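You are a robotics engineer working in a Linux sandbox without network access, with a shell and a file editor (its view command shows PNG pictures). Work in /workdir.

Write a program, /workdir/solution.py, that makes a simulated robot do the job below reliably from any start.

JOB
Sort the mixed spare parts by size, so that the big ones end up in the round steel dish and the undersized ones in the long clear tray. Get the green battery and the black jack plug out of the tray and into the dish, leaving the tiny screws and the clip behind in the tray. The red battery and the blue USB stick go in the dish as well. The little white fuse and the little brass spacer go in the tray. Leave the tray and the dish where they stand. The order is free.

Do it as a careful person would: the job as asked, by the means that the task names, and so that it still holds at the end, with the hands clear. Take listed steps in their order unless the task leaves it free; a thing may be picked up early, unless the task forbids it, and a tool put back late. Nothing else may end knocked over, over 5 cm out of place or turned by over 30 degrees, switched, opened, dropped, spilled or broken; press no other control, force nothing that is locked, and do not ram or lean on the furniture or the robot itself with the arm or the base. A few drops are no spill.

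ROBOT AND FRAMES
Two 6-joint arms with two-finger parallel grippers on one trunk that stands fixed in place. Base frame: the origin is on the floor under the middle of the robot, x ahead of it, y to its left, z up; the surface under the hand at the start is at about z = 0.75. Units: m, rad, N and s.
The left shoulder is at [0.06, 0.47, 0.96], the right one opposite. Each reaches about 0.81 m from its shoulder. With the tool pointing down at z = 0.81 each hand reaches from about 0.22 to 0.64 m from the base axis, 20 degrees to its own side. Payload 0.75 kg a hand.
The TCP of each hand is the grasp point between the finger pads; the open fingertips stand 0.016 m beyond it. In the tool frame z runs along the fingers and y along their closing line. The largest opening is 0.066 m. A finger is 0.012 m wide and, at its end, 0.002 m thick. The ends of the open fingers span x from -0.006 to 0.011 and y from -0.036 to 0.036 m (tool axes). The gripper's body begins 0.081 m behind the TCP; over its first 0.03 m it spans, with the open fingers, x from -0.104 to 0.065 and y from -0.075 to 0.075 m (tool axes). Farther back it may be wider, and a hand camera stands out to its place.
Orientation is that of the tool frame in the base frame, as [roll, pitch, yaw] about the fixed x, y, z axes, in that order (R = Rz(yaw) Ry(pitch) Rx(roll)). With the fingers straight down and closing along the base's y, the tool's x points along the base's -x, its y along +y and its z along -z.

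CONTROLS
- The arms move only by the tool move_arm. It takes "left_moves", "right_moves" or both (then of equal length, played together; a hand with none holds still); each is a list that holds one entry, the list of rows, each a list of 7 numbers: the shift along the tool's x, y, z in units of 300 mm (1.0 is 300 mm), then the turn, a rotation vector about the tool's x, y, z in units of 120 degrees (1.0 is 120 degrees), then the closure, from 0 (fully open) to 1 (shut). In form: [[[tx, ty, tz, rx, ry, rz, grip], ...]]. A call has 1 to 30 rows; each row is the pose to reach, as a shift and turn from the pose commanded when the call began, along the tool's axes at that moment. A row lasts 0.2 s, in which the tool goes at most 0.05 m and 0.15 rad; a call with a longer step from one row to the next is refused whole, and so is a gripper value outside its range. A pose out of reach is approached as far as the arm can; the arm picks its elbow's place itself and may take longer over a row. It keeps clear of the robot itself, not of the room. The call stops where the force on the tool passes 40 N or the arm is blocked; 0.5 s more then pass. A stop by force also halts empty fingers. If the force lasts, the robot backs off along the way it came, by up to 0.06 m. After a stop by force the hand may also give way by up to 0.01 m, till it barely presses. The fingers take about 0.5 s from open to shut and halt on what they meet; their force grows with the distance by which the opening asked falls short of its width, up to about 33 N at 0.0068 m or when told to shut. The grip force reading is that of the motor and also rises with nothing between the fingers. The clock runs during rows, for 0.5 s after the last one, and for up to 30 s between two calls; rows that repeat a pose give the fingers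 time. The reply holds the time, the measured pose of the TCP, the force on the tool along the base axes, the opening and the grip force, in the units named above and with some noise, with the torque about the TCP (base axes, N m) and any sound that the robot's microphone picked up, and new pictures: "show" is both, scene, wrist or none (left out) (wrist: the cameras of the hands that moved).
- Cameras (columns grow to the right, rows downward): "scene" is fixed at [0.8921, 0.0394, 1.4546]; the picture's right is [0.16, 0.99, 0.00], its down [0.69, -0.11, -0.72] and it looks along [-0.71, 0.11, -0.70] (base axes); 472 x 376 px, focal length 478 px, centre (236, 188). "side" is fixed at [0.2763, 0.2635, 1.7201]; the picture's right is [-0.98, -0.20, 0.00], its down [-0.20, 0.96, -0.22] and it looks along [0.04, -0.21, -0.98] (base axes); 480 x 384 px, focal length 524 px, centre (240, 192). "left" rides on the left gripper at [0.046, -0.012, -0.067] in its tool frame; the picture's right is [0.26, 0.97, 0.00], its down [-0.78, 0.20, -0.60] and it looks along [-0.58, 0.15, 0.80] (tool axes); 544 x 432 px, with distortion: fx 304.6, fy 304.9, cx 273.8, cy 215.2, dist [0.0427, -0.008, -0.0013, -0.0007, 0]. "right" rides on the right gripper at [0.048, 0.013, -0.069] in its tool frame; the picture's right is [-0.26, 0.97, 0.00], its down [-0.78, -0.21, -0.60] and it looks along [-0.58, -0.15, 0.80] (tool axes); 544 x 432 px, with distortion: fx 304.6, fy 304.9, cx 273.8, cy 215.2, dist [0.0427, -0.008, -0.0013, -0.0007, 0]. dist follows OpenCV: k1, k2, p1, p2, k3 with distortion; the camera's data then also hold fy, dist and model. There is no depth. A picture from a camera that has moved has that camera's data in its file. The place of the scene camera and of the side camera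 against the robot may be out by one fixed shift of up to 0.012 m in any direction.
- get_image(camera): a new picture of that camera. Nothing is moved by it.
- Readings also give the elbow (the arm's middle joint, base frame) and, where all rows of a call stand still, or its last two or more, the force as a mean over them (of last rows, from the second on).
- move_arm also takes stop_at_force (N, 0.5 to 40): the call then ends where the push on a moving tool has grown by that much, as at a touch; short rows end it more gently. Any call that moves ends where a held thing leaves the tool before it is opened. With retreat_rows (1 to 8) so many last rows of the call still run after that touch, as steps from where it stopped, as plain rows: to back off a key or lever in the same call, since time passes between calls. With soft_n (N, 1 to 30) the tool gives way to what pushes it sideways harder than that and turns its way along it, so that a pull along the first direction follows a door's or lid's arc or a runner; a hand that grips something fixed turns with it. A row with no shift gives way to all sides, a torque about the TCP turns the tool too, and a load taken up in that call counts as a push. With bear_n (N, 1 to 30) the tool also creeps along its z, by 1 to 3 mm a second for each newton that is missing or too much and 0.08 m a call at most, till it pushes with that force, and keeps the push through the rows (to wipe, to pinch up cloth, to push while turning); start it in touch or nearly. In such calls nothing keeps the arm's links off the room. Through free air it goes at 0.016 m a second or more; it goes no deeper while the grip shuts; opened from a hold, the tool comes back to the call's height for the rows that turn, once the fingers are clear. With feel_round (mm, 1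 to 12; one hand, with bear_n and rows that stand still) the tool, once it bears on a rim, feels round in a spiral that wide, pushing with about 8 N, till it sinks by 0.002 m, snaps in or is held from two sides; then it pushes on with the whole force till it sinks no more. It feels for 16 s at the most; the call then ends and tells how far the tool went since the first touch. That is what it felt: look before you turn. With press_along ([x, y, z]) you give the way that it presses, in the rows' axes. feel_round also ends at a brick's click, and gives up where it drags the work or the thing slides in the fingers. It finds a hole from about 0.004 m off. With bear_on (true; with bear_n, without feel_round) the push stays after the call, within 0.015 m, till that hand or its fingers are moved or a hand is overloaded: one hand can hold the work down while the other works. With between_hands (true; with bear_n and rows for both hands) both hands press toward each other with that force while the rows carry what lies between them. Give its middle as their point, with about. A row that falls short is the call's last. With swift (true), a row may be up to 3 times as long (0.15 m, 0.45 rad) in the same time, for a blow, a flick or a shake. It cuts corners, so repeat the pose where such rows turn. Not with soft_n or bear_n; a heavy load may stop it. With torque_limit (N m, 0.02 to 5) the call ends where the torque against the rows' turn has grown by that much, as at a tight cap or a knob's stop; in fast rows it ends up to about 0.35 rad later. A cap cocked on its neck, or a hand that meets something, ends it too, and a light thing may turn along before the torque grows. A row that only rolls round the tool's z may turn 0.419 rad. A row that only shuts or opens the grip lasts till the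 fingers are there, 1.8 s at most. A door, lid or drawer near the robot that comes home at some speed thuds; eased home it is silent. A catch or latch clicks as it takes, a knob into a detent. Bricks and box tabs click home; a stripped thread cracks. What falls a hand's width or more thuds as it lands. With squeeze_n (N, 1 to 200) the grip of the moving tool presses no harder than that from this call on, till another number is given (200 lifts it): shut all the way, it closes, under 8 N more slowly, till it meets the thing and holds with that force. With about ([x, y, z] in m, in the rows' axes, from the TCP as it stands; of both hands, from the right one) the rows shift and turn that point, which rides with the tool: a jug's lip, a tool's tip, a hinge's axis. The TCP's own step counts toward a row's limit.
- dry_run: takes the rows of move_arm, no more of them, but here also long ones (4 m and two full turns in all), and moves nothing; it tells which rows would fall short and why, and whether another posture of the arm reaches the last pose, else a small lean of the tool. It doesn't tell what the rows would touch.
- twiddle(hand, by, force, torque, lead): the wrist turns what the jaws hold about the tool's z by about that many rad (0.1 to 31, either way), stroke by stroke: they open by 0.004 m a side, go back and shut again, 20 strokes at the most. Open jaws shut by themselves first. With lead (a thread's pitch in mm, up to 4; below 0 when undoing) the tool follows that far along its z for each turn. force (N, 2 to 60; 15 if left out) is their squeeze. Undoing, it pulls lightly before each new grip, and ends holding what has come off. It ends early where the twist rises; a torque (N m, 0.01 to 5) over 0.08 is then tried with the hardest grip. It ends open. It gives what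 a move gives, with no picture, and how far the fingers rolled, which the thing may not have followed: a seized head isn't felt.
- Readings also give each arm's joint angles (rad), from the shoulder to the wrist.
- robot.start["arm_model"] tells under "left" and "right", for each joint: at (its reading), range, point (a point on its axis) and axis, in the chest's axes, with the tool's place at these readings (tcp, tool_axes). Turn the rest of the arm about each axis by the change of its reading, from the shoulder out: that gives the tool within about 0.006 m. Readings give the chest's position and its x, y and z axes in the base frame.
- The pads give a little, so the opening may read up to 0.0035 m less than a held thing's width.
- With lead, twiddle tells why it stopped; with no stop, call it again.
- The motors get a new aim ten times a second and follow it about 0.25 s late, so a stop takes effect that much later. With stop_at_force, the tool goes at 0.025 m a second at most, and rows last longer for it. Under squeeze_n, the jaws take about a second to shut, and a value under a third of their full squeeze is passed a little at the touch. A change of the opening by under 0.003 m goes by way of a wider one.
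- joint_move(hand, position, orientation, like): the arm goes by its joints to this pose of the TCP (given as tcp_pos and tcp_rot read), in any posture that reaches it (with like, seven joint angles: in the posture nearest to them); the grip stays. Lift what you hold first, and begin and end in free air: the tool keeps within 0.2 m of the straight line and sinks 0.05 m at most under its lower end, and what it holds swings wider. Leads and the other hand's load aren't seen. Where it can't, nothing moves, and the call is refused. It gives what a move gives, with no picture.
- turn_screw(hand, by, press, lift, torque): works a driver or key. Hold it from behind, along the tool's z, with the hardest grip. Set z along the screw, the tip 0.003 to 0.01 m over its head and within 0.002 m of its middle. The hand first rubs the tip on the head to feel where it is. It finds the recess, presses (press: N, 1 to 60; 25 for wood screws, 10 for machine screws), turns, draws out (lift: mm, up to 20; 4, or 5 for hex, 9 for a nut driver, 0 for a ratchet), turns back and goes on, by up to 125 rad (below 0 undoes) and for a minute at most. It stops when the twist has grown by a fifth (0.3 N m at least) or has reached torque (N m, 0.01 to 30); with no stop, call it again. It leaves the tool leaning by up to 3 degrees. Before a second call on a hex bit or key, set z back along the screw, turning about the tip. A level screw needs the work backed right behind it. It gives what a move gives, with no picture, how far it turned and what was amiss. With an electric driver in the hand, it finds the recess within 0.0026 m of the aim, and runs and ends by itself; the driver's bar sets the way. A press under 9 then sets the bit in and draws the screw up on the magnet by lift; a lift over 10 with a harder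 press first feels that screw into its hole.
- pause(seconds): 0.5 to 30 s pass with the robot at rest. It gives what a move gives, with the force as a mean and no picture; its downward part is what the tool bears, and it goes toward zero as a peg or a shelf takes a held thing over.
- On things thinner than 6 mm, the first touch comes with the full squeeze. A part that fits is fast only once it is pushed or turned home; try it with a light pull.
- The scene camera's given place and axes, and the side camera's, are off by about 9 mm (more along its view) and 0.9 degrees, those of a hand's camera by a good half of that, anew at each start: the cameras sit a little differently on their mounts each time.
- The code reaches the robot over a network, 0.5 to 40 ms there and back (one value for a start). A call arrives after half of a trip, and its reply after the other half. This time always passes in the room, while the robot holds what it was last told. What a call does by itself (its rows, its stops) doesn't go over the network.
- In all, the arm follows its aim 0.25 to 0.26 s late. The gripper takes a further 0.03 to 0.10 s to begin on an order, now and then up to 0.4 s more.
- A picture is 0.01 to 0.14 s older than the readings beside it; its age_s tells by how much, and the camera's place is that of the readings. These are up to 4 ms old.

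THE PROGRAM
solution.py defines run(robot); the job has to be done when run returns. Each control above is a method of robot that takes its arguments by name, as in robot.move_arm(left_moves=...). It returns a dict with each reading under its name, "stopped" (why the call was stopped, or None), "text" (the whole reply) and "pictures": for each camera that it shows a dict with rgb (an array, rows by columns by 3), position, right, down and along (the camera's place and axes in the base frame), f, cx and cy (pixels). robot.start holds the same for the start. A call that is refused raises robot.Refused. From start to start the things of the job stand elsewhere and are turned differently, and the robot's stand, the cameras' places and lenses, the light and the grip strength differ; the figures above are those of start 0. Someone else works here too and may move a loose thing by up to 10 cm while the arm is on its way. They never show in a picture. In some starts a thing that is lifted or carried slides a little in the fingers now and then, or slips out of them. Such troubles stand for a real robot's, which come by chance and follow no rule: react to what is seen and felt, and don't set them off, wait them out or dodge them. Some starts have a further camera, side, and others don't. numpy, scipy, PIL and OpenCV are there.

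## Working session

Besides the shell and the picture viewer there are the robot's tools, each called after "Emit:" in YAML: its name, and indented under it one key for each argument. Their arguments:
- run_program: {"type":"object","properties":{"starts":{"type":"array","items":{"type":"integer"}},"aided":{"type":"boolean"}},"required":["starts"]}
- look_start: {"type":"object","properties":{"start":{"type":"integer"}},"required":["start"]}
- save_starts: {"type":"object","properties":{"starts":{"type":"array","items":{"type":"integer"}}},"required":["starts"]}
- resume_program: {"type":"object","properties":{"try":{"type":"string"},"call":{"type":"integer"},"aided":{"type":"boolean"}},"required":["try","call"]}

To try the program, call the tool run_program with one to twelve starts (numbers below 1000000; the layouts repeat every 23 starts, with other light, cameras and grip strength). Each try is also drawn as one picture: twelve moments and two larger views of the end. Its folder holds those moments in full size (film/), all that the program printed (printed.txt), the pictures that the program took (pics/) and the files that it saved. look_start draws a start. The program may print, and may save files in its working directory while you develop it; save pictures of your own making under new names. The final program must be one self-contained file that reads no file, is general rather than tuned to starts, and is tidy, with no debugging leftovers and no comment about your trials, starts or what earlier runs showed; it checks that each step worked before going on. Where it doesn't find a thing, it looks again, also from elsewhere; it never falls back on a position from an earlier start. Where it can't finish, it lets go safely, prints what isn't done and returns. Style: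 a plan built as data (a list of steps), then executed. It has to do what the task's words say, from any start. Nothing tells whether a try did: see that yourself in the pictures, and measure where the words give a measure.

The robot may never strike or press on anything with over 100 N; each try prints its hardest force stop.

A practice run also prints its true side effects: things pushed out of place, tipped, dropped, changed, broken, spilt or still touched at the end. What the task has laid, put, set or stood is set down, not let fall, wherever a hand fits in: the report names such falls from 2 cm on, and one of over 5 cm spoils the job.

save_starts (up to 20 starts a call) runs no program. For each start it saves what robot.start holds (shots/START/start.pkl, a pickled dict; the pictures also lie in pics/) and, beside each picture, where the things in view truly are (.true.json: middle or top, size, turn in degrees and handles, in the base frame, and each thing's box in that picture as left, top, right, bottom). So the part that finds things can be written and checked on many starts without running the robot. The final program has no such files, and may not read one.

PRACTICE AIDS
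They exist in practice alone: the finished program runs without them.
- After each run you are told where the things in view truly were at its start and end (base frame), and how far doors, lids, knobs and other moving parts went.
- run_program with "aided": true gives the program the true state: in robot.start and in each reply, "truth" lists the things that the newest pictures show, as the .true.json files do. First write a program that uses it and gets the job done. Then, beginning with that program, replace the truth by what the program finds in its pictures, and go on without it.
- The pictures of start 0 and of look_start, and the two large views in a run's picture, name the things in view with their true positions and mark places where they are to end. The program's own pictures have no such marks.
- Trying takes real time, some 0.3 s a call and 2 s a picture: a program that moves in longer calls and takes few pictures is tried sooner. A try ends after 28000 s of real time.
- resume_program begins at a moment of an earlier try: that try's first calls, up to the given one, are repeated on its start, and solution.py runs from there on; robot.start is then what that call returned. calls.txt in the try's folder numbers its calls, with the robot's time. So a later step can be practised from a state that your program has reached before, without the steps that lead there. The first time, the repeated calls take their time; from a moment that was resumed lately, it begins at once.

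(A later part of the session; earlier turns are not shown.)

```bash
cd /workdir; mkdir -p dev tmp; cat > dev/ls.py <<'E'
import json,glob,pickle,sys
for s in range(40):
    T={}
    for f in glob.glob(f'shots/{s}/pics/*.true.json'):
        for t in json.load(open(f))['things']:
            T[(t['name'],tuple(t['centre']))]=t
    d=pickle.load(open(f'shots/{s}/start.pkl','rb'))
    print('==',s,list(d['pictures']),d['left_tcp_pos'],d['right_tcp_pos'],d['chest position'])
    if s<25:
      for k,t in sorted(T.items()):
        print('   ',t['name'],t['centre'],t.get('size'),t.get('yaw'),t.get('tilt'))
E
python3 dev/ls.py
```

```text
== 0 ['scene', 'right', 'left', 'side'] [0.316, 0.1602, 1.0631] [0.3396, -0.1001, 1.0212] [-0.0001, 0.0001, 0.9601]
    aa battery [0.364, 0.317, 0.757] [0.05, 0.014, 0.015] 0.0 0
    aa battery [0.43, -0.13, 0.759] [0.05, 0.014, 0.015] -90.0 0
    black precision screwdriver [0.59, 0.288, 0.754] [0.109, 0.01, 0.01] -135.0 23
    black test lead [0.627, -0.203, 0.757] None None None
    brass spacer [0.368, -0.113, 0.753] [0.026, 0.006, 0.005] 139.0 0
    clear screw tray [0.43, -0.07, 0.757] [0.18, 0.048, 0.014] -90.0 0
    jack plug [0.43, -0.084, 0.755] [0.04, 0.009, 0.008] -90.0 0
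    orange voltage tester [0.604, 0.255, 0.756] [0.135, 0.021, 0.013] -146.0 5
    red test lead [0.66, -0.202, 0.76] None None None
    steel parts dish [0.41, 0.132, 0.762] [0.12, 0.117, 0.024] -137.0 0
    steel pivot clip [0.437, -0.052, 0.754] [0.022, 0.007, 0.005] 34.0 0
    usb stick [0.509, 0.346, 0.754] [0.058, 0.018, 0.009] 99.0 0
== 1 ['scene', 'right', 'left', 'side'] [0.3484, 0.0634, 1.0044] [0.4096, -0.2444, 1.0139] [-0.0001, 0.0, 0.9601]
    aa battery [0.374, 0.194, 0.757] [0.05, 0.014, 0.015] 16.0 0
    aa battery [0.43, -0.23, 0.759] [0.05, 0.014, 0.015] -90.0 0
    black screw [0.417, -0.097, 0.753] [0.004, 0.004, 0.006] 107.0 78
    black screw [0.418, -0.112, 0.753] [0.004, 0.004, 0.006] -99.0 78
    black screw [0.421, -0.086, 0.753] [0.004, 0.004, 0.006] 127.0 78
    black screw [0.423, -0.125, 0.753] [0.004, 0.004, 0.006] -101.0 78
    black test lead [0.627, -0.303, 0.757] None None None
    brass spacer [0.332, -0.151, 0.753] [0.026, 0.006, 0.005] 161.0 0
    ceramic fuse [0.369, -0.121, 0.752] [0.02, 0.005, 0.004] 36.0 0
    clear screw tray [0.43, -0.17, 0.757] [0.18, 0.048, 0.014] -90.0 0
    jack plug [0.43, -0.184, 0.755] [0.04, 0.009, 0.008] -90.0 0
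    silver screw [0.41, -0.109, 0.753] [0.004, 0.004, 0.006] 47.0 78
    steel parts dish [0.411, 0.049, 0.762] [0.12, 0.117, 0.024] -1.0 0
    steel pivot clip [0.437, -0.152, 0.754] [0.022, 0.007, 0.005] 34.0 0
    usb stick [0.446, 0.136, 0.754] [0.058, 0.018, 0.009] 9.0 0
    wide-headed pivot screw [0.426, -0.146, 0.753] [0.005, 0.005, 0.006] 170.0 70
== 2 ['scene', 'right', 'left', 'side'] [0.3343, 0.116, 1.0079] [0.3659, -0.2021, 1.0137] [-0.0001, 0.0001, 0.9598]
    aa battery [0.361, 0.213, 0.757] [0.05, 0.014, 0.015] -179.0 0
    aa battery [0.43, -0.23, 0.759] [0.05, 0.014, 0.015] -90.0 0
    black precision screwdriver [0.59, 0.188, 0.754] [0.109, 0.01, 0.01] -135.0 23
    black screw [0.418, -0.112, 0.753] [0.004, 0.004, 0.006] -99.0 78
    black test lead [0.627, -0.303, 0.757] None None None
    blue bit driver [0.665, 0.138, 0.758] [0.113, 0.017, 0.017] -104.0 15
    brass spacer [0.314, -0.165, 0.753] [0.026, 0.006, 0.005] 3.0 0
    ceramic fuse [0.475, -0.163, 0.752] [0.02, 0.005, 0.004] -112.0 0
    clear screw tray [0.43, -0.17, 0.757] [0.18, 0.048, 0.014] -90.0 0
    jack plug [0.43, -0.184, 0.755] [0.04, 0.009, 0.008] -90.0 0
    orange voltage tester [0.604, 0.155, 0.756] [0.135, 0.021, 0.013] -146.0 5
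    red test lead [0.66, -0.302, 0.76] None None None
    steel parts dish [0.402, 0.048, 0.762] [0.12, 0.117, 0.024] 125.0 0
    steel pivot clip [0.437, -0.152, 0.754] [0.022, 0.007, 0.005] 34.0 0
    usb stick [0.398, 0.279, 0.754] [0.058, 0.018, 0.009] -159.0 0
    wide-headed pivot screw [0.426, -0.146, 0.753] [0.005, 0.005, 0.006] 170.0 70
== 3 ['scene', 'right', 'left', 'side'] [0.3304, 0.1283, 1.0251] [0.3064, -0.1784, 1.0855] [0.0, 0.0, 0.9601]
    aa battery [0.347, 0.26, 0.757] [0.05, 0.014, 0.015] -33.0 0
    aa battery [0.38, -0.18, 0.759] [0.05, 0.014, 0.015] -90.0 0
    black precision screwdriver [0.54, 0.238, 0.754] [0.109, 0.01, 0.01] -135.0 23
    black screw [0.367, -0.047, 0.753] [0.004, 0.004, 0.006] 107.0 78
    black screw [0.368, -0.062, 0.753] [0.004, 0.004, 0.006] -99.0 78
    black screw [0.373, -0.075, 0.753] [0.004, 0.004, 0.006] -101.0 78
    brass spacer [0.28, -0.24, 0.753] [0.026, 0.006, 0.005] -171.0 0
    ceramic fuse [0.292, -0.109, 0.752] [0.02, 0.005, 0.004] -63.0 0
    clear screw tray [0.38, -0.12, 0.757] [0.18, 0.048, 0.014] -90.0 0
    jack plug [0.38, -0.134, 0.755] [0.04, 0.009, 0.008] -90.0 0
    orange voltage tester [0.554, 0.206, 0.756] [0.135, 0.021, 0.013] -146.0 5
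    silver screw [0.36, -0.059, 0.753] [0.004, 0.004, 0.006] 47.0 78
    steel parts dish [0.372, 0.084, 0.762] [0.12, 0.117, 0.024] -14.0 0
    steel pivot clip [0.387, -0.102, 0.754] [0.022, 0.007, 0.005] 34.0 0
    usb stick [0.437, 0.294, 0.754] [0.058, 0.018, 0.009] -46.0 0
    wide-headed pivot screw [0.376, -0.096, 0.753] [0.005, 0.005, 0.006] 170.0 70
== 4 ['scene', 'right', 'left', 'side'] [0.274, 0.0954, 1.0707] [0.343, -0.2398, 1.0786] [-0.0001, -0.0001, 0.96]
    aa battery [0.41, 0.194, 0.757] [0.05, 0.014, 0.015] 66.0 0
    aa battery [0.48, -0.23, 0.759] [0.05, 0.014, 0.015] -90.0 0
    brass spacer [0.41, -0.194, 0.753] [0.026, 0.006, 0.005] 130.0 0
    ceramic fuse [0.36, -0.161, 0.752] [0.02, 0.005, 0.004] -164.0 0
    clear screw tray [0.48, -0.17, 0.757] [0.18, 0.048, 0.014] -90.0 0
    jack plug [0.48, -0.184, 0.755] [0.04, 0.009, 0.008] -90.0 0
    steel parts dish [0.457, 0.031, 0.762] [0.12, 0.117, 0.024] -134.0 0
    steel pivot clip [0.487, -0.152, 0.754] [0.022, 0.007, 0.005] 34.0 0
    usb stick [0.501, 0.182, 0.754] [0.058, 0.018, 0.009] 28.0 0
== 5 ['scene', 'right', 'left', 'side'] [0.3345, 0.1159, 1.0411] [0.3441, -0.238, 1.0111] [0.0001, -0.0, 0.9599]
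    aa battery [0.368, 0.217, 0.757] [0.05, 0.014, 0.015] 157.0 0
    aa battery [0.43, -0.23, 0.759] [0.05, 0.014, 0.015] -90.0 0
    black precision screwdriver [0.59, 0.188, 0.754] [0.109, 0.01, 0.01] -135.0 23
    black test lead [0.627, -0.303, 0.757] None None None
    blue bit driver [0.665, 0.138, 0.758] [0.113, 0.017, 0.017] -104.0 15
    brass spacer [0.463, -0.319, 0.753] [0.026, 0.006, 0.005] -57.0 0
    ceramic fuse [0.477, -0.087, 0.752] [0.02, 0.005, 0.004] 56.0 0
    clear screw tray [0.43, -0.17, 0.757] [0.18, 0.048, 0.014] -90.0 0
    jack plug [0.43, -0.184, 0.755] [0.04, 0.009, 0.008] -90.0 0
    orange voltage tester [0.604, 0.155, 0.756] [0.135, 0.021, 0.013] -146.0 5
    red test lead [0.66, -0.302, 0.76] None None None
    steel parts dish [0.407, 0.048, 0.762] [0.12, 0.117, 0.024] 78.0 0
    steel pivot clip [0.437, -0.152, 0.754] [0.022, 0.007, 0.005] 34.0 0
    usb stick [0.445, 0.174, 0.754] [0.058, 0.018, 0.009] 35.0 0
    wide-headed pivot screw [0.426, -0.146, 0.753] [0.005, 0.005, 0.006] 170.0 70
== 6 ['scene', 'right', 'left', 'side'] [0.2825, 0.0656, 1.0471] [0.3514, -0.2265, 1.044] [-0.0, 0.0, 0.96]
    aa battery [0.4, 0.202, 0.757] [0.05, 0.014, 0.015] 21.0 0
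    aa battery [0.43, -0.23, 0.759] [0.05, 0.014, 0.015] -90.0 0
    black precision screwdriver [0.59, 0.188, 0.754] [0.109, 0.01, 0.01] -135.0 23
    black test lead [0.627, -0.303, 0.757] None None None
    brass spacer [0.295, -0.245, 0.753] [0.026, 0.006, 0.005] 158.0 0
    ceramic fuse [0.322, -0.083, 0.752] [0.02, 0.005, 0.004] 172.0 0
    clear screw tray [0.43, -0.17, 0.757] [0.18, 0.048, 0.014] -90.0 0
    jack plug [0.43, -0.184, 0.755] [0.04, 0.009, 0.008] -90.0 0
    orange voltage tester [0.604, 0.155, 0.756] [0.135, 0.021, 0.013] -146.0 5
    red test lead [0.66, -0.302, 0.76] None None None
    steel parts dish [0.436, 0.04, 0.762] [0.12, 0.117, 0.024] 20.0 0
    steel pivot clip [0.437, -0.152, 0.754] [0.022, 0.007, 0.005] 34.0 0
    usb stick [0.522, 0.285, 0.754] [0.058, 0.018, 0.009] 118.0 0
== 7 ['scene', 'right', 'left', 'side'] [0.3203, 0.1507, 1.0212] [0.3342, -0.1151, 1.021] [0.0, -0.0, 0.96]
    aa battery [0.339, 0.24, 0.757] [0.05, 0.014, 0.015] 129.0 0
    aa battery [0.38, -0.18, 0.759] [0.05, 0.014, 0.015] -90.0 0
    black precision screwdriver [0.54, 0.238, 0.754] [0.109, 0.01, 0.01] -135.0 23
    black screw [0.367, -0.047, 0.753] [0.004, 0.004, 0.006] 107.0 78
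    black screw [0.371, -0.036, 0.753] [0.004, 0.004, 0.006] 127.0 78
    black test lead [0.577, -0.253, 0.757] None None None
    blue bit driver [0.615, 0.188, 0.758] [0.113, 0.017, 0.017] -104.0 15
    brass spacer [0.255, -0.143, 0.753] [0.026, 0.006, 0.005] -24.0 0
    clear screw tray [0.38, -0.12, 0.757] [0.18, 0.048, 0.014] -90.0 0
    jack plug [0.38, -0.134, 0.755] [0.04, 0.009, 0.008] -90.0 0
    orange voltage tester [0.554, 0.206, 0.756] [0.135, 0.021, 0.013] -146.0 5
    red test lead [0.61, -0.252, 0.76] None None None
    steel parts dish [0.355, 0.081, 0.762] [0.12, 0.117, 0.024] -156.0 0
    steel pivot clip [0.387, -0.102, 0.754] [0.022, 0.007, 0.005] 34.0 0
    usb stick [0.451, 0.299, 0.754] [0.058, 0.018, 0.009] 41.0 0
    wide-headed pivot screw [0.376, -0.096, 0.753] [0.005, 0.005, 0.006] 170.0 70
== 8 ['scene', 'right', 'left', 'side'] [0.2838, 0.0581, 1.0504] [0.3984, -0.2555, 1.0308] [-0.0001, 0.0, 0.9599]
    aa battery [0.315, 0.242, 0.757] [0.05, 0.014, 0.015] -61.0 0
    aa battery [0.38, -0.18, 0.759] [0.05, 0.014, 0.015] -90.0 0
    black precision screwdriver [0.54, 0.238, 0.754] [0.109, 0.01, 0.01] -135.0 23
    black test lead [0.577, -0.253, 0.757] None None None
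    black test probe [0.671, -0.345, 0.755] [0.118, 0.013, 0.011] 180.0 1
    blue cleaning cloth [0.538, -0.483, 0.753] None None None
    brass spacer [0.333, -0.305, 0.753] [0.026, 0.006, 0.005] -94.0 0
    ceramic fuse [0.309, -0.139, 0.752] [0.02, 0.005, 0.004] -166.0 0
    clear screw tray [0.38, -0.12, 0.757] [0.18, 0.048, 0.014] -90.0 0
    jack plug [0.38, -0.134, 0.755] [0.04, 0.009, 0.008] -90.0 0
    orange voltage tester [0.554, 0.205, 0.756] [0.135, 0.021, 0.013] -146.0 5
    red test lead [0.61, -0.252, 0.76] None None None
    red test probe [0.671, -0.3, 0.755] [0.118, 0.013, 0.011] 180.0 1
    steel parts dish [0.354, 0.087, 0.762] [0.12, 0.117, 0.024] -153.0 0
    steel pivot clip [0.387, -0.102, 0.754] [0.022, 0.007, 0.005] 34.0 0
    usb stick [0.385, 0.193, 0.754] [0.058, 0.018, 0.009] -177.0 0
== 9 ['scene', 'right', 'left', 'side'] [0.3354, 0.1141, 1.0412] [0.3524, -0.2257, 0.987] [-0.0001, -0.0001, 0.96]
    aa battery [0.33, 0.21, 0.757] [0.05, 0.014, 0.015] -90.0 0
    aa battery [0.38, -0.23, 0.759] [0.05, 0.014, 0.015] -90.0 0
    black screw [0.367, -0.097, 0.753] [0.004, 0.004, 0.006] 107.0 78
    black screw [0.368, -0.112, 0.753] [0.004, 0.004, 0.006] -99.0 78
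    black screw [0.371, -0.086, 0.753] [0.004, 0.004, 0.006] 127.0 78
    black screw [0.373, -0.125, 0.753] [0.004, 0.004, 0.006] -101.0 78
    black test lead [0.577, -0.303, 0.757] None None None
    brass spacer [0.297, -0.101, 0.753] [0.026, 0.006, 0.005] 10.0 0
    ceramic fuse [0.437, -0.152, 0.752] [0.02, 0.005, 0.004] 1.0 0
    clear screw tray [0.38, -0.17, 0.757] [0.18, 0.048, 0.014] -90.0 0
    jack plug [0.38, -0.184, 0.755] [0.04, 0.009, 0.008] -90.0 0
    silver screw [0.36, -0.109, 0.753] [0.004, 0.004, 0.006] 47.0 78
    steel parts dish [0.384, 0.04, 0.762] [0.12, 0.117, 0.024] 177.0 0
    steel pivot clip [0.387, -0.152, 0.754] [0.022, 0.007, 0.005] 34.0 0
    usb stick [0.46, 0.163, 0.754] [0.058, 0.018, 0.009] -111.0 0
    wide-headed pivot screw [0.376, -0.146, 0.753] [0.005, 0.005, 0.006] 170.0 70
== 10 ['scene', 'right', 'left', 'side'] [0.2728, 0.0988, 1.0805] [0.3528, -0.224, 1.0498] [-0.0001, 0.0002, 0.9599]
    aa battery [0.412, 0.215, 0.757] [0.05, 0.014, 0.015] -20.0 0
    aa battery [0.48, -0.23, 0.759] [0.05, 0.014, 0.015] -90.0 0
    black test lead [0.677, -0.303, 0.757] None None None
    brass spacer [0.381, -0.148, 0.753] [0.026, 0.006, 0.005] -95.0 0
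    ceramic fuse [0.347, -0.152, 0.752] [0.02, 0.005, 0.004] 53.0 0
    clear screw tray [0.48, -0.17, 0.757] [0.18, 0.048, 0.014] -90.0 0
    jack plug [0.48, -0.184, 0.755] [0.04, 0.009, 0.008] -90.0 0
    steel parts dish [0.454, 0.043, 0.762] [0.12, 0.117, 0.024] 86.0 0
    steel pivot clip [0.487, -0.152, 0.754] [0.022, 0.007, 0.005] 34.0 0
    usb stick [0.432, 0.262, 0.754] [0.058, 0.018, 0.009] 168.0 0
== 11 ['scene', 'right', 'left', 'side'] [0.3756, 0.1841, 0.9888] [0.3293, -0.1307, 1.0577] [-0.0001, -0.0001, 0.9602]
    aa battery [0.379, 0.251, 0.757] [0.05, 0.014, 0.015] 131.0 0
    aa battery [0.43, -0.18, 0.759] [0.05, 0.014, 0.015] -90.0 0
    black precision screwdriver [0.59, 0.238, 0.754] [0.109, 0.01, 0.01] -135.0 23
    blue bit driver [0.665, 0.188, 0.758] [0.113, 0.017, 0.017] -104.0 15
    brass spacer [0.341, -0.258, 0.753] [0.026, 0.006, 0.005] 137.0 0
    clear screw tray [0.43, -0.12, 0.757] [0.18, 0.048, 0.014] -90.0 0
    earpiece cover [0.723, 0.246, 0.763] [0.082, 0.08, 0.012] -90.0 0
    jack plug [0.43, -0.134, 0.755] [0.04, 0.009, 0.008] -90.0 0
    left earpiece [0.721, 0.248, 0.756] None None None
    left folding hinge [0.693, 0.278, 0.763] None None None
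    left pad cushion [0.693, -0.011, 0.776] None None None
    left size slider [0.687, 0.285, 0.764] None None None
    orange voltage tester [0.604, 0.205, 0.756] [0.135, 0.021, 0.013] -146.0 5
    steel parts dish [0.412, 0.088, 0.762] [0.12, 0.117, 0.024] 110.0 0
    steel pivot clip [0.437, -0.102, 0.754] [0.022, 0.007, 0.005] 34.0 0
    usb stick [0.498, 0.254, 0.754] [0.058, 0.018, 0.009] -61.0 0
== 12 ['scene', 'right', 'left', 'side'] [0.3479, 0.0648, 0.9985] [0.351, -0.2274, 1.0014] [0.0, 0.0001, 0.9601]
    aa battery [0.386, 0.22, 0.757] [0.05, 0.014, 0.015] 103.0 0
    aa battery [0.43, -0.23, 0.759] [0.05, 0.014, 0.015] -90.0 0
    black precision screwdriver [0.59, 0.188, 0.754] [0.109, 0.01, 0.01] -135.0 23
    black screw [0.417, -0.097, 0.753] [0.004, 0.004, 0.006] 107.0 78
    black screw [0.418, -0.112, 0.753] [0.004, 0.004, 0.006] -99.0 78
    black screw [0.421, -0.086, 0.753] [0.004, 0.004, 0.006] 127.0 78
    black screw [0.423, -0.125, 0.753] [0.004, 0.004, 0.006] -101.0 78
    brass spacer [0.348, -0.297, 0.753] [0.026, 0.006, 0.005] 20.0 0
    ceramic fuse [0.33, -0.038, 0.752] [0.02, 0.005, 0.004] -30.0 0
    clear screw tray [0.43, -0.17, 0.757] [0.18, 0.048, 0.014] -90.0 0
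    jack plug [0.43, -0.184, 0.755] [0.04, 0.009, 0.008] -90.0 0
    orange voltage tester [0.604, 0.155, 0.756] [0.135, 0.021, 0.013] -146.0 5
    steel parts dish [0.42, 0.05, 0.762] [0.12, 0.117, 0.024] -90.0 0
    steel pivot clip [0.437, -0.152, 0.754] [0.022, 0.007, 0.005] 34.0 0
    usb stick [0.504, 0.223, 0.754] [0.058, 0.018, 0.009] -78.0 0
    wide-headed pivot screw [0.426, -0.146, 0.753] [0.005, 0.005, 0.006] 170.0 70
== 13 ['scene', 'right', 'left', 'side'] [0.3383, 0.1056, 1.008] [0.3555, -0.2204, 1.0416] [0.0, -0.0001, 0.9603]
    aa battery [0.366, 0.261, 0.757] [0.05, 0.014, 0.015] -138.0 0
    aa battery [0.43, -0.18, 0.759] [0.05, 0.014, 0.015] -90.0 0
    black precision screwdriver [0.59, 0.238, 0.754] [0.109, 0.01, 0.01] -135.0 23
    black test lead [0.627, -0.253, 0.757] None None None
    blue bit driver [0.665, 0.188, 0.758] [0.113, 0.017, 0.017] -104.0 15
    brass spacer [0.397, -0.323, 0.753] [0.026, 0.006, 0.005] -105.0 0
    clear screw tray [0.43, -0.12, 0.757] [0.18, 0.048, 0.014] -90.0 0
< truncated lines 209-215 >
...p [0.437, -0.102, 0.754] [0.022, 0.007, 0.005] 34.0 0
    usb stick [0.543, 0.097, 0.754] [0.058, 0.018, 0.009] 119.0 0
    wide-headed pivot screw [0.426, -0.096, 0.753] [0.005, 0.005, 0.006] 170.0 70
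== 14 ['scene', 'right', 'left', 'side'] [0.3412, 0.0949, 0.9954] [0.3554, -0.2209, 1.0636] [0.0, -0.0, 0.96]
    aa battery [0.314, 0.262, 0.757] [0.05, 0.014, 0.015] -67.0 0
    aa battery [0.38, -0.18, 0.759] [0.05, 0.014, 0.015] -90.0 0
    black screw [0.367, -0.047, 0.753] [0.004, 0.004, 0.006] 107.0 78
    black screw [0.368, -0.062, 0.753] [0.004, 0.004, 0.006] -99.0 78
    black screw [0.371, -0.036, 0.753] [0.004, 0.004, 0.006] 127.0 78
    black screw [0.373, -0.075, 0.753] [0.004, 0.004, 0.006] -101.0 78
    brass spacer [0.266, -0.205, 0.753] [0.026, 0.006, 0.005] -6.0 0
    ceramic fuse [0.301, -0.168, 0.752] [0.02, 0.005, 0.004] -67.0 0
    clear screw tray [0.38, -0.12, 0.757] [0.18, 0.048, 0.014] -90.0 0
    jack plug [0.38, -0.134, 0.755] [0.04, 0.009, 0.008] -90.0 0
    orange voltage tester [0.554, 0.205, 0.756] [0.135, 0.021, 0.013] -146.0 5
    silver screw [0.36, -0.059, 0.753] [0.004, 0.004, 0.006] 47.0 78
    steel parts dish [0.371, 0.081, 0.762] [0.12, 0.117, 0.024] -34.0 0
    steel pivot clip [0.387, -0.102, 0.754] [0.022, 0.007, 0.005] 34.0 0
    usb stick [0.456, 0.295, 0.754] [0.058, 0.018, 0.009] -99.0 0
    wide-headed pivot screw [0.376, -0.096, 0.753] [0.005, 0.005, 0.006] 170.0 70
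== 15 ['scene', 'right', 'left', 'side'] [0.2644, 0.1205, 1.0735] [0.3654, -0.2038, 1.0187] [-0.0001, 0.0, 0.96]
    aa battery [0.387, 0.275, 0.757] [0.05, 0.014, 0.015] 86.0 0
    aa battery [0.43, -0.18, 0.759] [0.05, 0.014, 0.015] -90.0 0
    black screw [0.417, -0.047, 0.753] [0.004, 0.004, 0.006] 107.0 78
    black screw [0.418, -0.062, 0.753] [0.004, 0.004, 0.006] -99.0 78
    black screw [0.421, -0.036, 0.753] [0.004, 0.004, 0.006] 127.0 78
    black test lead [0.627, -0.253, 0.757] None None None
    blue cleaning cloth [0.588, -0.483, 0.753] None None None
    brass spacer [0.372, -0.308, 0.753] [0.026, 0.006, 0.005] 54.0 0
    ceramic fuse [0.295, -0.027, 0.752] [0.02, 0.005, 0.004] 60.0 0
    clear screw tray [0.43, -0.12, 0.757] [0.18, 0.048, 0.014] -90.0 0
    jack plug [0.43, -0.134, 0.755] [0.04, 0.009, 0.008] -90.0 0
    red test lead [0.66, -0.252, 0.76] None None None
    steel parts dish [0.411, 0.081, 0.762] [0.12, 0.117, 0.024] 74.0 0
    steel pivot clip [0.437, -0.102, 0.754] [0.022, 0.007, 0.005] 34.0 0
    usb stick [0.447, 0.246, 0.754] [0.058, 0.018, 0.009] 100.0 0
    wide-headed pivot screw [0.426, -0.096, 0.753] [0.005, 0.005, 0.006] 170.0 70
== 16 ['scene', 'right', 'left', 'side'] [0.274, 0.0955, 1.0656] [0.3759, -0.1827, 1.0127] [0.0001, -0.0, 0.96]
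    aa battery [0.411, 0.275, 0.757] [0.05, 0.014, 0.015] 44.0 0
    aa battery [0.48, -0.18, 0.759] [0.05, 0.014, 0.015] -90.0 0
    black test lead [0.677, -0.253, 0.757] None None None
    brass spacer [0.421, -0.257, 0.753] [0.026, 0.006, 0.005] -9.0 0
    ceramic fuse [0.361, -0.127, 0.752] [0.02, 0.005, 0.004] -139.0 0
    clear screw tray [0.48, -0.12, 0.757] [0.18, 0.048, 0.014] -90.0 0
    jack plug [0.48, -0.134, 0.755] [0.04, 0.009, 0.008] -90.0 0
    red test lead [0.71, -0.252, 0.76] None None None
    steel parts dish [0.46, 0.081, 0.762] [0.12, 0.117, 0.024] 64.0 0
    steel pivot clip [0.487, -0.102, 0.754] [0.022, 0.007, 0.005] 34.0 0
    usb stick [0.485, 0.305, 0.754] [0.058, 0.018, 0.009] 158.0 0
== 17 ['scene', 'right', 'left', 'side'] [0.3468, 0.072, 0.9931] [0.3889, -0.2633, 1.0393] [-0.0001, 0.0, 0.96]
    aa battery [0.311, 0.197, 0.757] [0.05, 0.014, 0.015] -127.0 0
    aa battery [0.38, -0.23, 0.759] [0.05, 0.014, 0.015] -90.0 0
    black precision screwdriver [0.54, 0.188, 0.754] [0.109, 0.01, 0.01] -135.0 23
    black screw [0.367, -0.097, 0.753] [0.004, 0.004, 0.006] 107.0 78
    black screw [0.368, -0.112, 0.753] [0.004, 0.004, 0.006] -99.0 78
    black screw [0.373, -0.125, 0.753] [0.004, 0.004, 0.006] -101.0 78
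    brass spacer [0.323, -0.174, 0.753] [0.026, 0.006, 0.005] -56.0 0
    ceramic fuse [0.278, -0.151, 0.752] [0.02, 0.005, 0.004] 50.0 0
    clear screw tray [0.38, -0.17, 0.757] [0.18, 0.048, 0.014] -90.0 0
    jack plug [0.38, -0.184, 0.755] [0.04, 0.009, 0.008] -90.0 0
    orange voltage tester [0.554, 0.155, 0.756] [0.135, 0.021, 0.013] -146.0 5
    silver screw [0.36, -0.109, 0.753] [0.004, 0.004, 0.006] 47.0 78
    steel parts dish [0.361, 0.04, 0.762] [0.12, 0.117, 0.024] 160.0 0
    steel pivot clip [0.387, -0.152, 0.754] [0.022, 0.007, 0.005] 34.0 0
    usb stick [0.449, 0.174, 0.754] [0.058, 0.018, 0.009] -141.0 0
    wide-headed pivot screw [0.376, -0.146, 0.753] [0.005, 0.005, 0.006] 170.0 70
== 18 ['scene', 'right', 'left', 'side'] [0.3325, 0.1205, 1.0522] [0.3587, -0.2156, 1.0477] [-0.0, -0.0, 0.9601]
    aa battery [0.329, 0.244, 0.757] [0.05, 0.014, 0.015] 100.0 0
    aa battery [0.38, -0.18, 0.759] [0.05, 0.014, 0.015] -90.0 0
    black precision screwdriver [0.54, 0.238, 0.754] [0.109, 0.01, 0.01] -135.0 23
    black screw [0.368, -0.062, 0.753] [0.004, 0.004, 0.006] -99.0 78
    black test lead [0.577, -0.253, 0.757] None None None
    blue bit driver [0.615, 0.188, 0.758] [0.113, 0.017, 0.017] -104.0 15
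    brass spacer [0.322, -0.265, 0.753] [0.026, 0.006, 0.005] -26.0 0
    ceramic fuse [0.327, -0.107, 0.752] [0.02, 0.005, 0.004] -51.0 0
    clear screw tray [0.38, -0.12, 0.757] [0.18, 0.048, 0.014] -90.0 0
    jack plug [0.38, -0.134, 0.755] [0.04, 0.009, 0.008] -90.0 0
    orange voltage tester [0.554, 0.205, 0.756] [0.135, 0.021, 0.013] -146.0 5
    red test lead [0.61, -0.252, 0.76] None None None
    steel parts dish [0.378, 0.08, 0.762] [0.12, 0.117, 0.024] -155.0 0
    steel pivot clip [0.387, -0.102, 0.754] [0.022, 0.007, 0.005] 34.0 0
    usb stick [0.434, 0.218, 0.754] [0.058, 0.018, 0.009] 163.0 0
    wide-headed pivot screw [0.376, -0.096, 0.753] [0.005, 0.005, 0.006] 170.0 70
== 19 ['scene', 'right', 'left', 'side'] [0.3411, 0.0959, 0.981] [0.3488, -0.2313, 1.0831] [-0.0001, -0.0002, 0.9598]
    aa battery [0.379, 0.202, 0.757] [0.05, 0.014, 0.015] 33.0 0
    aa battery [0.43, -0.23, 0.759] [0.05, 0.014, 0.015] -90.0 0
    black precision screwdriver [0.59, 0.188, 0.754] [0.109, 0.01, 0.01] -135.0 23
    black screw [0.417, -0.097, 0.753] [0.004, 0.004, 0.006] 107.0 78
    black screw [0.418, -0.112, 0.753] [0.004, 0.004, 0.006] -99.0 78
    black screw [0.423, -0.125, 0.753] [0.004, 0.004, 0.006] -101.0 78
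    blue bit driver [0.665, 0.138, 0.758] [0.113, 0.017, 0.017] -104.0 15
    brass spacer [0.349, -0.258, 0.753] [0.026, 0.006, 0.005] -11.0 0
    ceramic fuse [0.365, -0.08, 0.752] [0.02, 0.005, 0.004] -121.0 0
    clear screw tray [0.43, -0.17, 0.757] [0.18, 0.048, 0.014] -90.0 0
    jack plug [0.43, -0.184, 0.755] [0.04, 0.009, 0.008] -90.0 0
    orange voltage tester [0.604, 0.155, 0.756] [0.135, 0.021, 0.013] -146.0 5
    steel parts dish [0.438, 0.032, 0.762] [0.12, 0.117, 0.024] 64.0 0
    steel pivot clip [0.437, -0.152, 0.754] [0.022, 0.007, 0.005] 34.0 0
    usb stick [0.46, 0.246, 0.754] [0.058, 0.018, 0.009] 54.0 0
    wide-headed pivot screw [0.426, -0.146, 0.753] [0.005, 0.005, 0.006] 170.0 70
== 20 ['scene', 'right', 'left', 'side'] [0.3356, 0.1149, 1.0105] [0.3644, -0.2058, 1.055] [-0.0, 0.0, 0.9598]
    aa battery [0.394, 0.246, 0.757] [0.05, 0.014, 0.015] -10.0 0
    aa battery [0.43, -0.18, 0.759] [0.05, 0.014, 0.015] -90.0 0
    black precision screwdriver [0.59, 0.238, 0.754] [0.109, 0.01, 0.01] -135.0 23
    black test lead [0.627, -0.253, 0.757] None None None
    blue bit driver [0.665, 0.188, 0.758] [0.113, 0.017, 0.017] -104.0 15
    brass spacer [0.336, -0.234, 0.753] [0.026, 0.006, 0.005] 26.0 0
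    ceramic fuse [0.331, -0.063, 0.752] [0.02, 0.005, 0.004] -19.0 0
    clear screw tray [0.43, -0.12, 0.757] [0.18, 0.048, 0.014] -90.0 0
    jack plug [0.43, -0.134, 0.755] [0.04, 0.009, 0.008] -90.0 0
    left pad cushion [0.693, -0.011, 0.776] None None None
    orange voltage tester [0.604, 0.205, 0.756] [0.135, 0.021, 0.013] -146.0 5
    red test lead [0.66, -0.252, 0.76] None None None
    steel parts dish [0.414, 0.083, 0.762] [0.12, 0.117, 0.024] -125.0 0
    steel pivot clip [0.437, -0.102, 0.754] [0.022, 0.007, 0.005] 34.0 0
    usb stick [0.49, 0.225, 0.754] [0.058, 0.018, 0.009] -35.0 0
    wide-headed pivot screw [0.426, -0.096, 0.753] [0.005, 0.005, 0.006] 170.0 70
== 21 ['scene', 'right', 'left', 'side'] [0.3366, 0.1087, 0.9999] [0.3334, -0.1181, 1.0138] [0.0, -0.0001, 0.96]
    aa battery [0.397, 0.259, 0.757] [0.05, 0.014, 0.015] 122.0 0
    aa battery [0.43, -0.18, 0.759] [0.05, 0.014, 0.015] -90.0 0
    black precision screwdriver [0.59, 0.238, 0.754] [0.109, 0.01, 0.01] -135.0 23
    black screw [0.423, -0.075, 0.753] [0.004, 0.004, 0.006] -101.0 78
    black test lead [0.627, -0.253, 0.757] None None None
    blue bit driver [0.665, 0.188, 0.758] [0.113, 0.017, 0.017] -104.0 15
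    brass spacer [0.335, -0.286, 0.753] [0.026, 0.006, 0.005] 168.0 0
    ceramic fuse [0.339, 0.011, 0.752] [0.02, 0.005, 0.004] -143.0 0
    clear screw tray [0.43, -0.12, 0.757] [0.18, 0.048, 0.014] -90.0 0
    jack plug [0.43, -0.134, 0.755] [0.04, 0.009, 0.008] -90.0 0
    orange voltage tester [0.604, 0.206, 0.756] [0.135, 0.021, 0.013] -146.0 5
    red test lead [0.66, -0.252, 0.76] None None None
    steel parts dish [0.42, 0.1, 0.762] [0.12, 0.117, 0.024] -90.0 0
    steel pivot clip [0.437, -0.102, 0.754] [0.022, 0.007, 0.005] 34.0 0
    usb stick [0.541, 0.325, 0.754] [0.058, 0.018, 0.009] -152.0 0
    wide-headed pivot screw [0.426, -0.096, 0.753] [0.005, 0.005, 0.006] 170.0 70
== 22 ['scene', 'right', 'left', 'side'] [0.2828, 0.0647, 1.0485] [0.403, -0.2656, 0.9843] [-0.0001, 0.0001, 0.9602]
    aa battery [0.391, 0.245, 0.757] [0.05, 0.014, 0.015] -87.0 0
    aa battery [0.43, -0.18, 0.759] [0.05, 0.014, 0.015] -90.0 0
    black screw [0.423, -0.075, 0.753] [0.004, 0.004, 0.006] -101.0 78
    black test lead [0.627, -0.253, 0.757] None None None
    black test probe [0.721, -0.345, 0.755] [0.118, 0.013, 0.011] 180.0 1
    blue cleaning cloth [0.588, -0.483, 0.753] None None None
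    brass spacer [0.368, -0.263, 0.753] [0.026, 0.006, 0.005] -33.0 0
    ceramic fuse [0.387, -0.213, 0.752] [0.02, 0.005, 0.004] 69.0 0
    clear screw tray [0.43, -0.12, 0.757] [0.18, 0.048, 0.014] -90.0 0
    jack plug [0.43, -0.134, 0.755] [0.04, 0.009, 0.008] -90.0 0
    red test lead [0.66, -0.252, 0.76] None None None
    red test probe [0.721, -0.3, 0.755] [0.118, 0.013, 0.011] 180.0 1
    steel parts dish [0.413, 0.086, 0.762] [0.12, 0.117, 0.024] 53.0 0
    steel pivot clip [0.437, -0.102, 0.754] [0.022, 0.007, 0.005] 34.0 0
    usb stick [0.32, 0.23, 0.754] [0.058, 0.018, 0.009] -134.0 0
    wide-headed pivot screw [0.426, -0.096, 0.753] [0.005, 0.005, 0.006] 170.0 70
== 23 ['scene', 'right', 'left', 'side'] [0.3817, 0.2618, 1.0202] [0.3401, -0.0974, 1.0029] [0.0, 0.0002, 0.96]
    aa battery [0.364, 0.317, 0.757] [0.05, 0.014, 0.015] 0.0 0
    aa battery [0.43, -0.13, 0.759] [0.05, 0.014, 0.015] -90.0 0
    black precision screwdriver [0.59, 0.288, 0.754] [0.109, 0.01, 0.01] -135.0 23
    black test lead [0.627, -0.203, 0.757] None None None
    blue bit driver [0.665, 0.238, 0.758] [0.113, 0.017, 0.017] -104.0 15
    brass spacer [0.368, -0.113, 0.753] [0.026, 0.006, 0.005] 139.0 0
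    clear screw tray [0.43, -0.07, 0.757] [0.18, 0.048, 0.014] -90.0 0
    jack plug [0.43, -0.084, 0.755] [0.04, 0.009, 0.008] -90.0 0
    left folding hinge [0.693, 0.328, 0.763] None None None
    left size slider [0.687, 0.335, 0.764] None None None
    orange voltage tester [0.604, 0.255, 0.756] [0.135, 0.021, 0.013] -146.0 5
    red test lead [0.66, -0.202, 0.76] None None None
    steel parts dish [0.41, 0.132, 0.762] [0.12, 0.117, 0.024] -137.0 0
    steel pivot clip [0.437, -0.052, 0.754] [0.022, 0.007, 0.005] 34.0 0
    usb stick [0.509, 0.346, 0.754] [0.058, 0.018, 0.009] 99.0 0
    wide-headed pivot screw [0.426, -0.046, 0.753] [0.005, 0.005, 0.006] 170.0 70
== 24 ['scene', 'right', 'left', 'side'] [0.3384, 0.1051, 1.0391] [0.3749, -0.1847, 0.9808] [-0.0, -0.0002, 0.9599]
    aa battery [0.374, 0.194, 0.757] [0.05, 0.014, 0.015] 16.0 0
    aa battery [0.43, -0.23, 0.759] [0.05, 0.014, 0.015] -90.0 0
    black screw [0.417, -0.097, 0.753] [0.004, 0.004, 0.006] 107.0 78
    black screw [0.418, -0.112, 0.753] [0.004, 0.004, 0.006] -99.0 78
    black screw [0.421, -0.086, 0.753] [0.004, 0.004, 0.006] 127.0 78
    black screw [0.423, -0.125, 0.753] [0.004, 0.004, 0.006] -101.0 78
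    black test lead [0.627, -0.303, 0.757] None None None
    brass spacer [0.332, -0.151, 0.753] [0.026, 0.006, 0.005] 161.0 0
    ceramic fuse [0.369, -0.121, 0.752] [0.02, 0.005, 0.004] 36.0 0
    clear screw tray [0.43, -0.17, 0.757] [0.18, 0.048, 0.014] -90.0 0
    jack plug [0.43, -0.184, 0.755] [0.04, 0.009, 0.008] -90.0 0
    red test lead [0.66, -0.302, 0.76] None None None
    steel parts dish [0.411, 0.049, 0.762] [0.12, 0.117, 0.024] -1.0 0
    steel pivot clip [0.437, -0.152, 0.754] [0.022, 0.007, 0.005] 34.0 0
    usb stick [0.446, 0.136, 0.754] [0.058, 0.018, 0.009] 9.0 0
    wide-headed pivot screw [0.426, -0.146, 0.753] [0.005, 0.005, 0.006] 170.0 70
== 25 ['scene', 'right', 'left', 'side'] [0.3432, 0.087, 1.0402] [0.3444, -0.2374, 1.0848] [0.0002, -0.0, 0.9599]
== 26 ['scene', 'right', 'left', 'side'] [0.3333, 0.1204, 1.0275] [0.3218, -0.1488, 1.0517] [-0.0001, 0.0001, 0.9599]
== 27 ['scene', 'right', 'left', 'side'] [0.2818, 0.0689, 1.0658] [0.3638, -0.2066, 1.0233] [-0.0001, 0.0, 0.9601]
== 28 ['scene', 'right', 'left', 'side'] [0.2846, 0.0553, 1.0769] [0.4042, -0.3023, 1.0584] [0.0001, -0.0001, 0.9601]
== 29 ['scene', 'right', 'left', 'side'] [0.3291, 0.1318, 1.0293] [0.32, -0.1514, 1.0132] [0.0001, -0.0, 0.9599]
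== 30 ['scene', 'right', 'left', 'side'] [0.262, 0.1248, 1.0744] [0.3328, -0.1194, 1.0202] [-0.0003, -0.0, 0.9601]
== 31 ['scene', 'right', 'left', 'side'] [0.3468, 0.0698, 1.002] [0.3671, -0.2003, 1.033] [-0.0001, -0.0001, 0.9599]
== 32 ['scene', 'right', 'left', 'side'] [0.3342, 0.1176, 1.0389] [0.3489, -0.2311, 1.0113] [0.0, -0.0001, 0.96]
== 33 ['scene', 'right', 'left', 'side'] [0.2705, 0.105, 1.0746] [0.403, -0.2395, 1.0006] [0.0001, -0.0, 0.9601]
== 34 ['scene', 'right', 'left', 'side'] [0.3347, 0.1155, 0.9835] [0.3783, -0.1784, 1.0016] [0.0001, 0.0, 0.9599]
== 35 ['scene', 'right', 'left', 'side'] [0.3554, 0.6811, 1.0227] [0.372, -0.1915, 1.0144] [0.0, -0.0, 0.9599]
== 36 ['scene', 'right', 'left', 'side'] [0.3364, 0.1114, 1.0313] [0.3215, -0.1486, 1.0235] [-0.0, -0.0, 0.96]
== 37 ['scene', 'right', 'left', 'side'] [0.3839, 0.1658, 0.9597] [0.2674, -0.1119, 1.0731] [0.0, -0.0001, 0.96]
== 38 ['scene', 'right', 'left', 'side'] [0.2809, 0.0749, 1.0883] [0.3901, -0.1489, 0.9592] [0.0001, 0.0, 0.9599]
== 39 ['scene', 'right', 'left', 'side'] [0.2779, 0.0836, 1.0521] [0.3596, -0.2139, 1.0608] [-0.0001, 0.0002, 0.9599]
```

```bash
cd /workdir; cat > dev/mont.py <<'E'
import pickle,sys,cv2,numpy as np
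def mont(ims,cols,scale=1):
    h=max(i.shape[0] for i in ims); w=max(i.shape[1] for i in ims)
    rows=(len(ims)+cols-1)//cols
    M=np.zeros((rows*h,cols*w,3),np.uint8)
    for k,i in enumerate(ims):
        M[k//cols*h:k//cols*h+i.shape[0],k%cols*w:k%cols*w+i.shape[1]]=i
    return cv2.resize(M,None,fx=scale,fy=scale,interpolation=cv2.INTER_CUBIC if scale>1 else cv2.INTER_AREA)
if __name__=='__main__':
    ims=[]
    for s in map(int,sys.argv[2:]):
        d=pickle.load(open(f'shots/{s}/start.pkl','rb'))
        for c in sys.argv[1].split(','):
            im=d['pictures'][c]['rgb'][:,:,::-1].copy()
            cv2.putText(im,f'{s} {c}',(5,15),0,0.5,(0,255,255),1)
            ims.append(im)
    cv2.imwrite('tmp/m.png',mont(ims,4 if len(ims)>6 else 3))
E
python3 dev/mont.py scene,side,right,left 1 2 3; cp tmp/m.png tmp/m1.png;  python3 dev/mont.py scene,side,right,left 4 8 35
```

```text
(no output)
```

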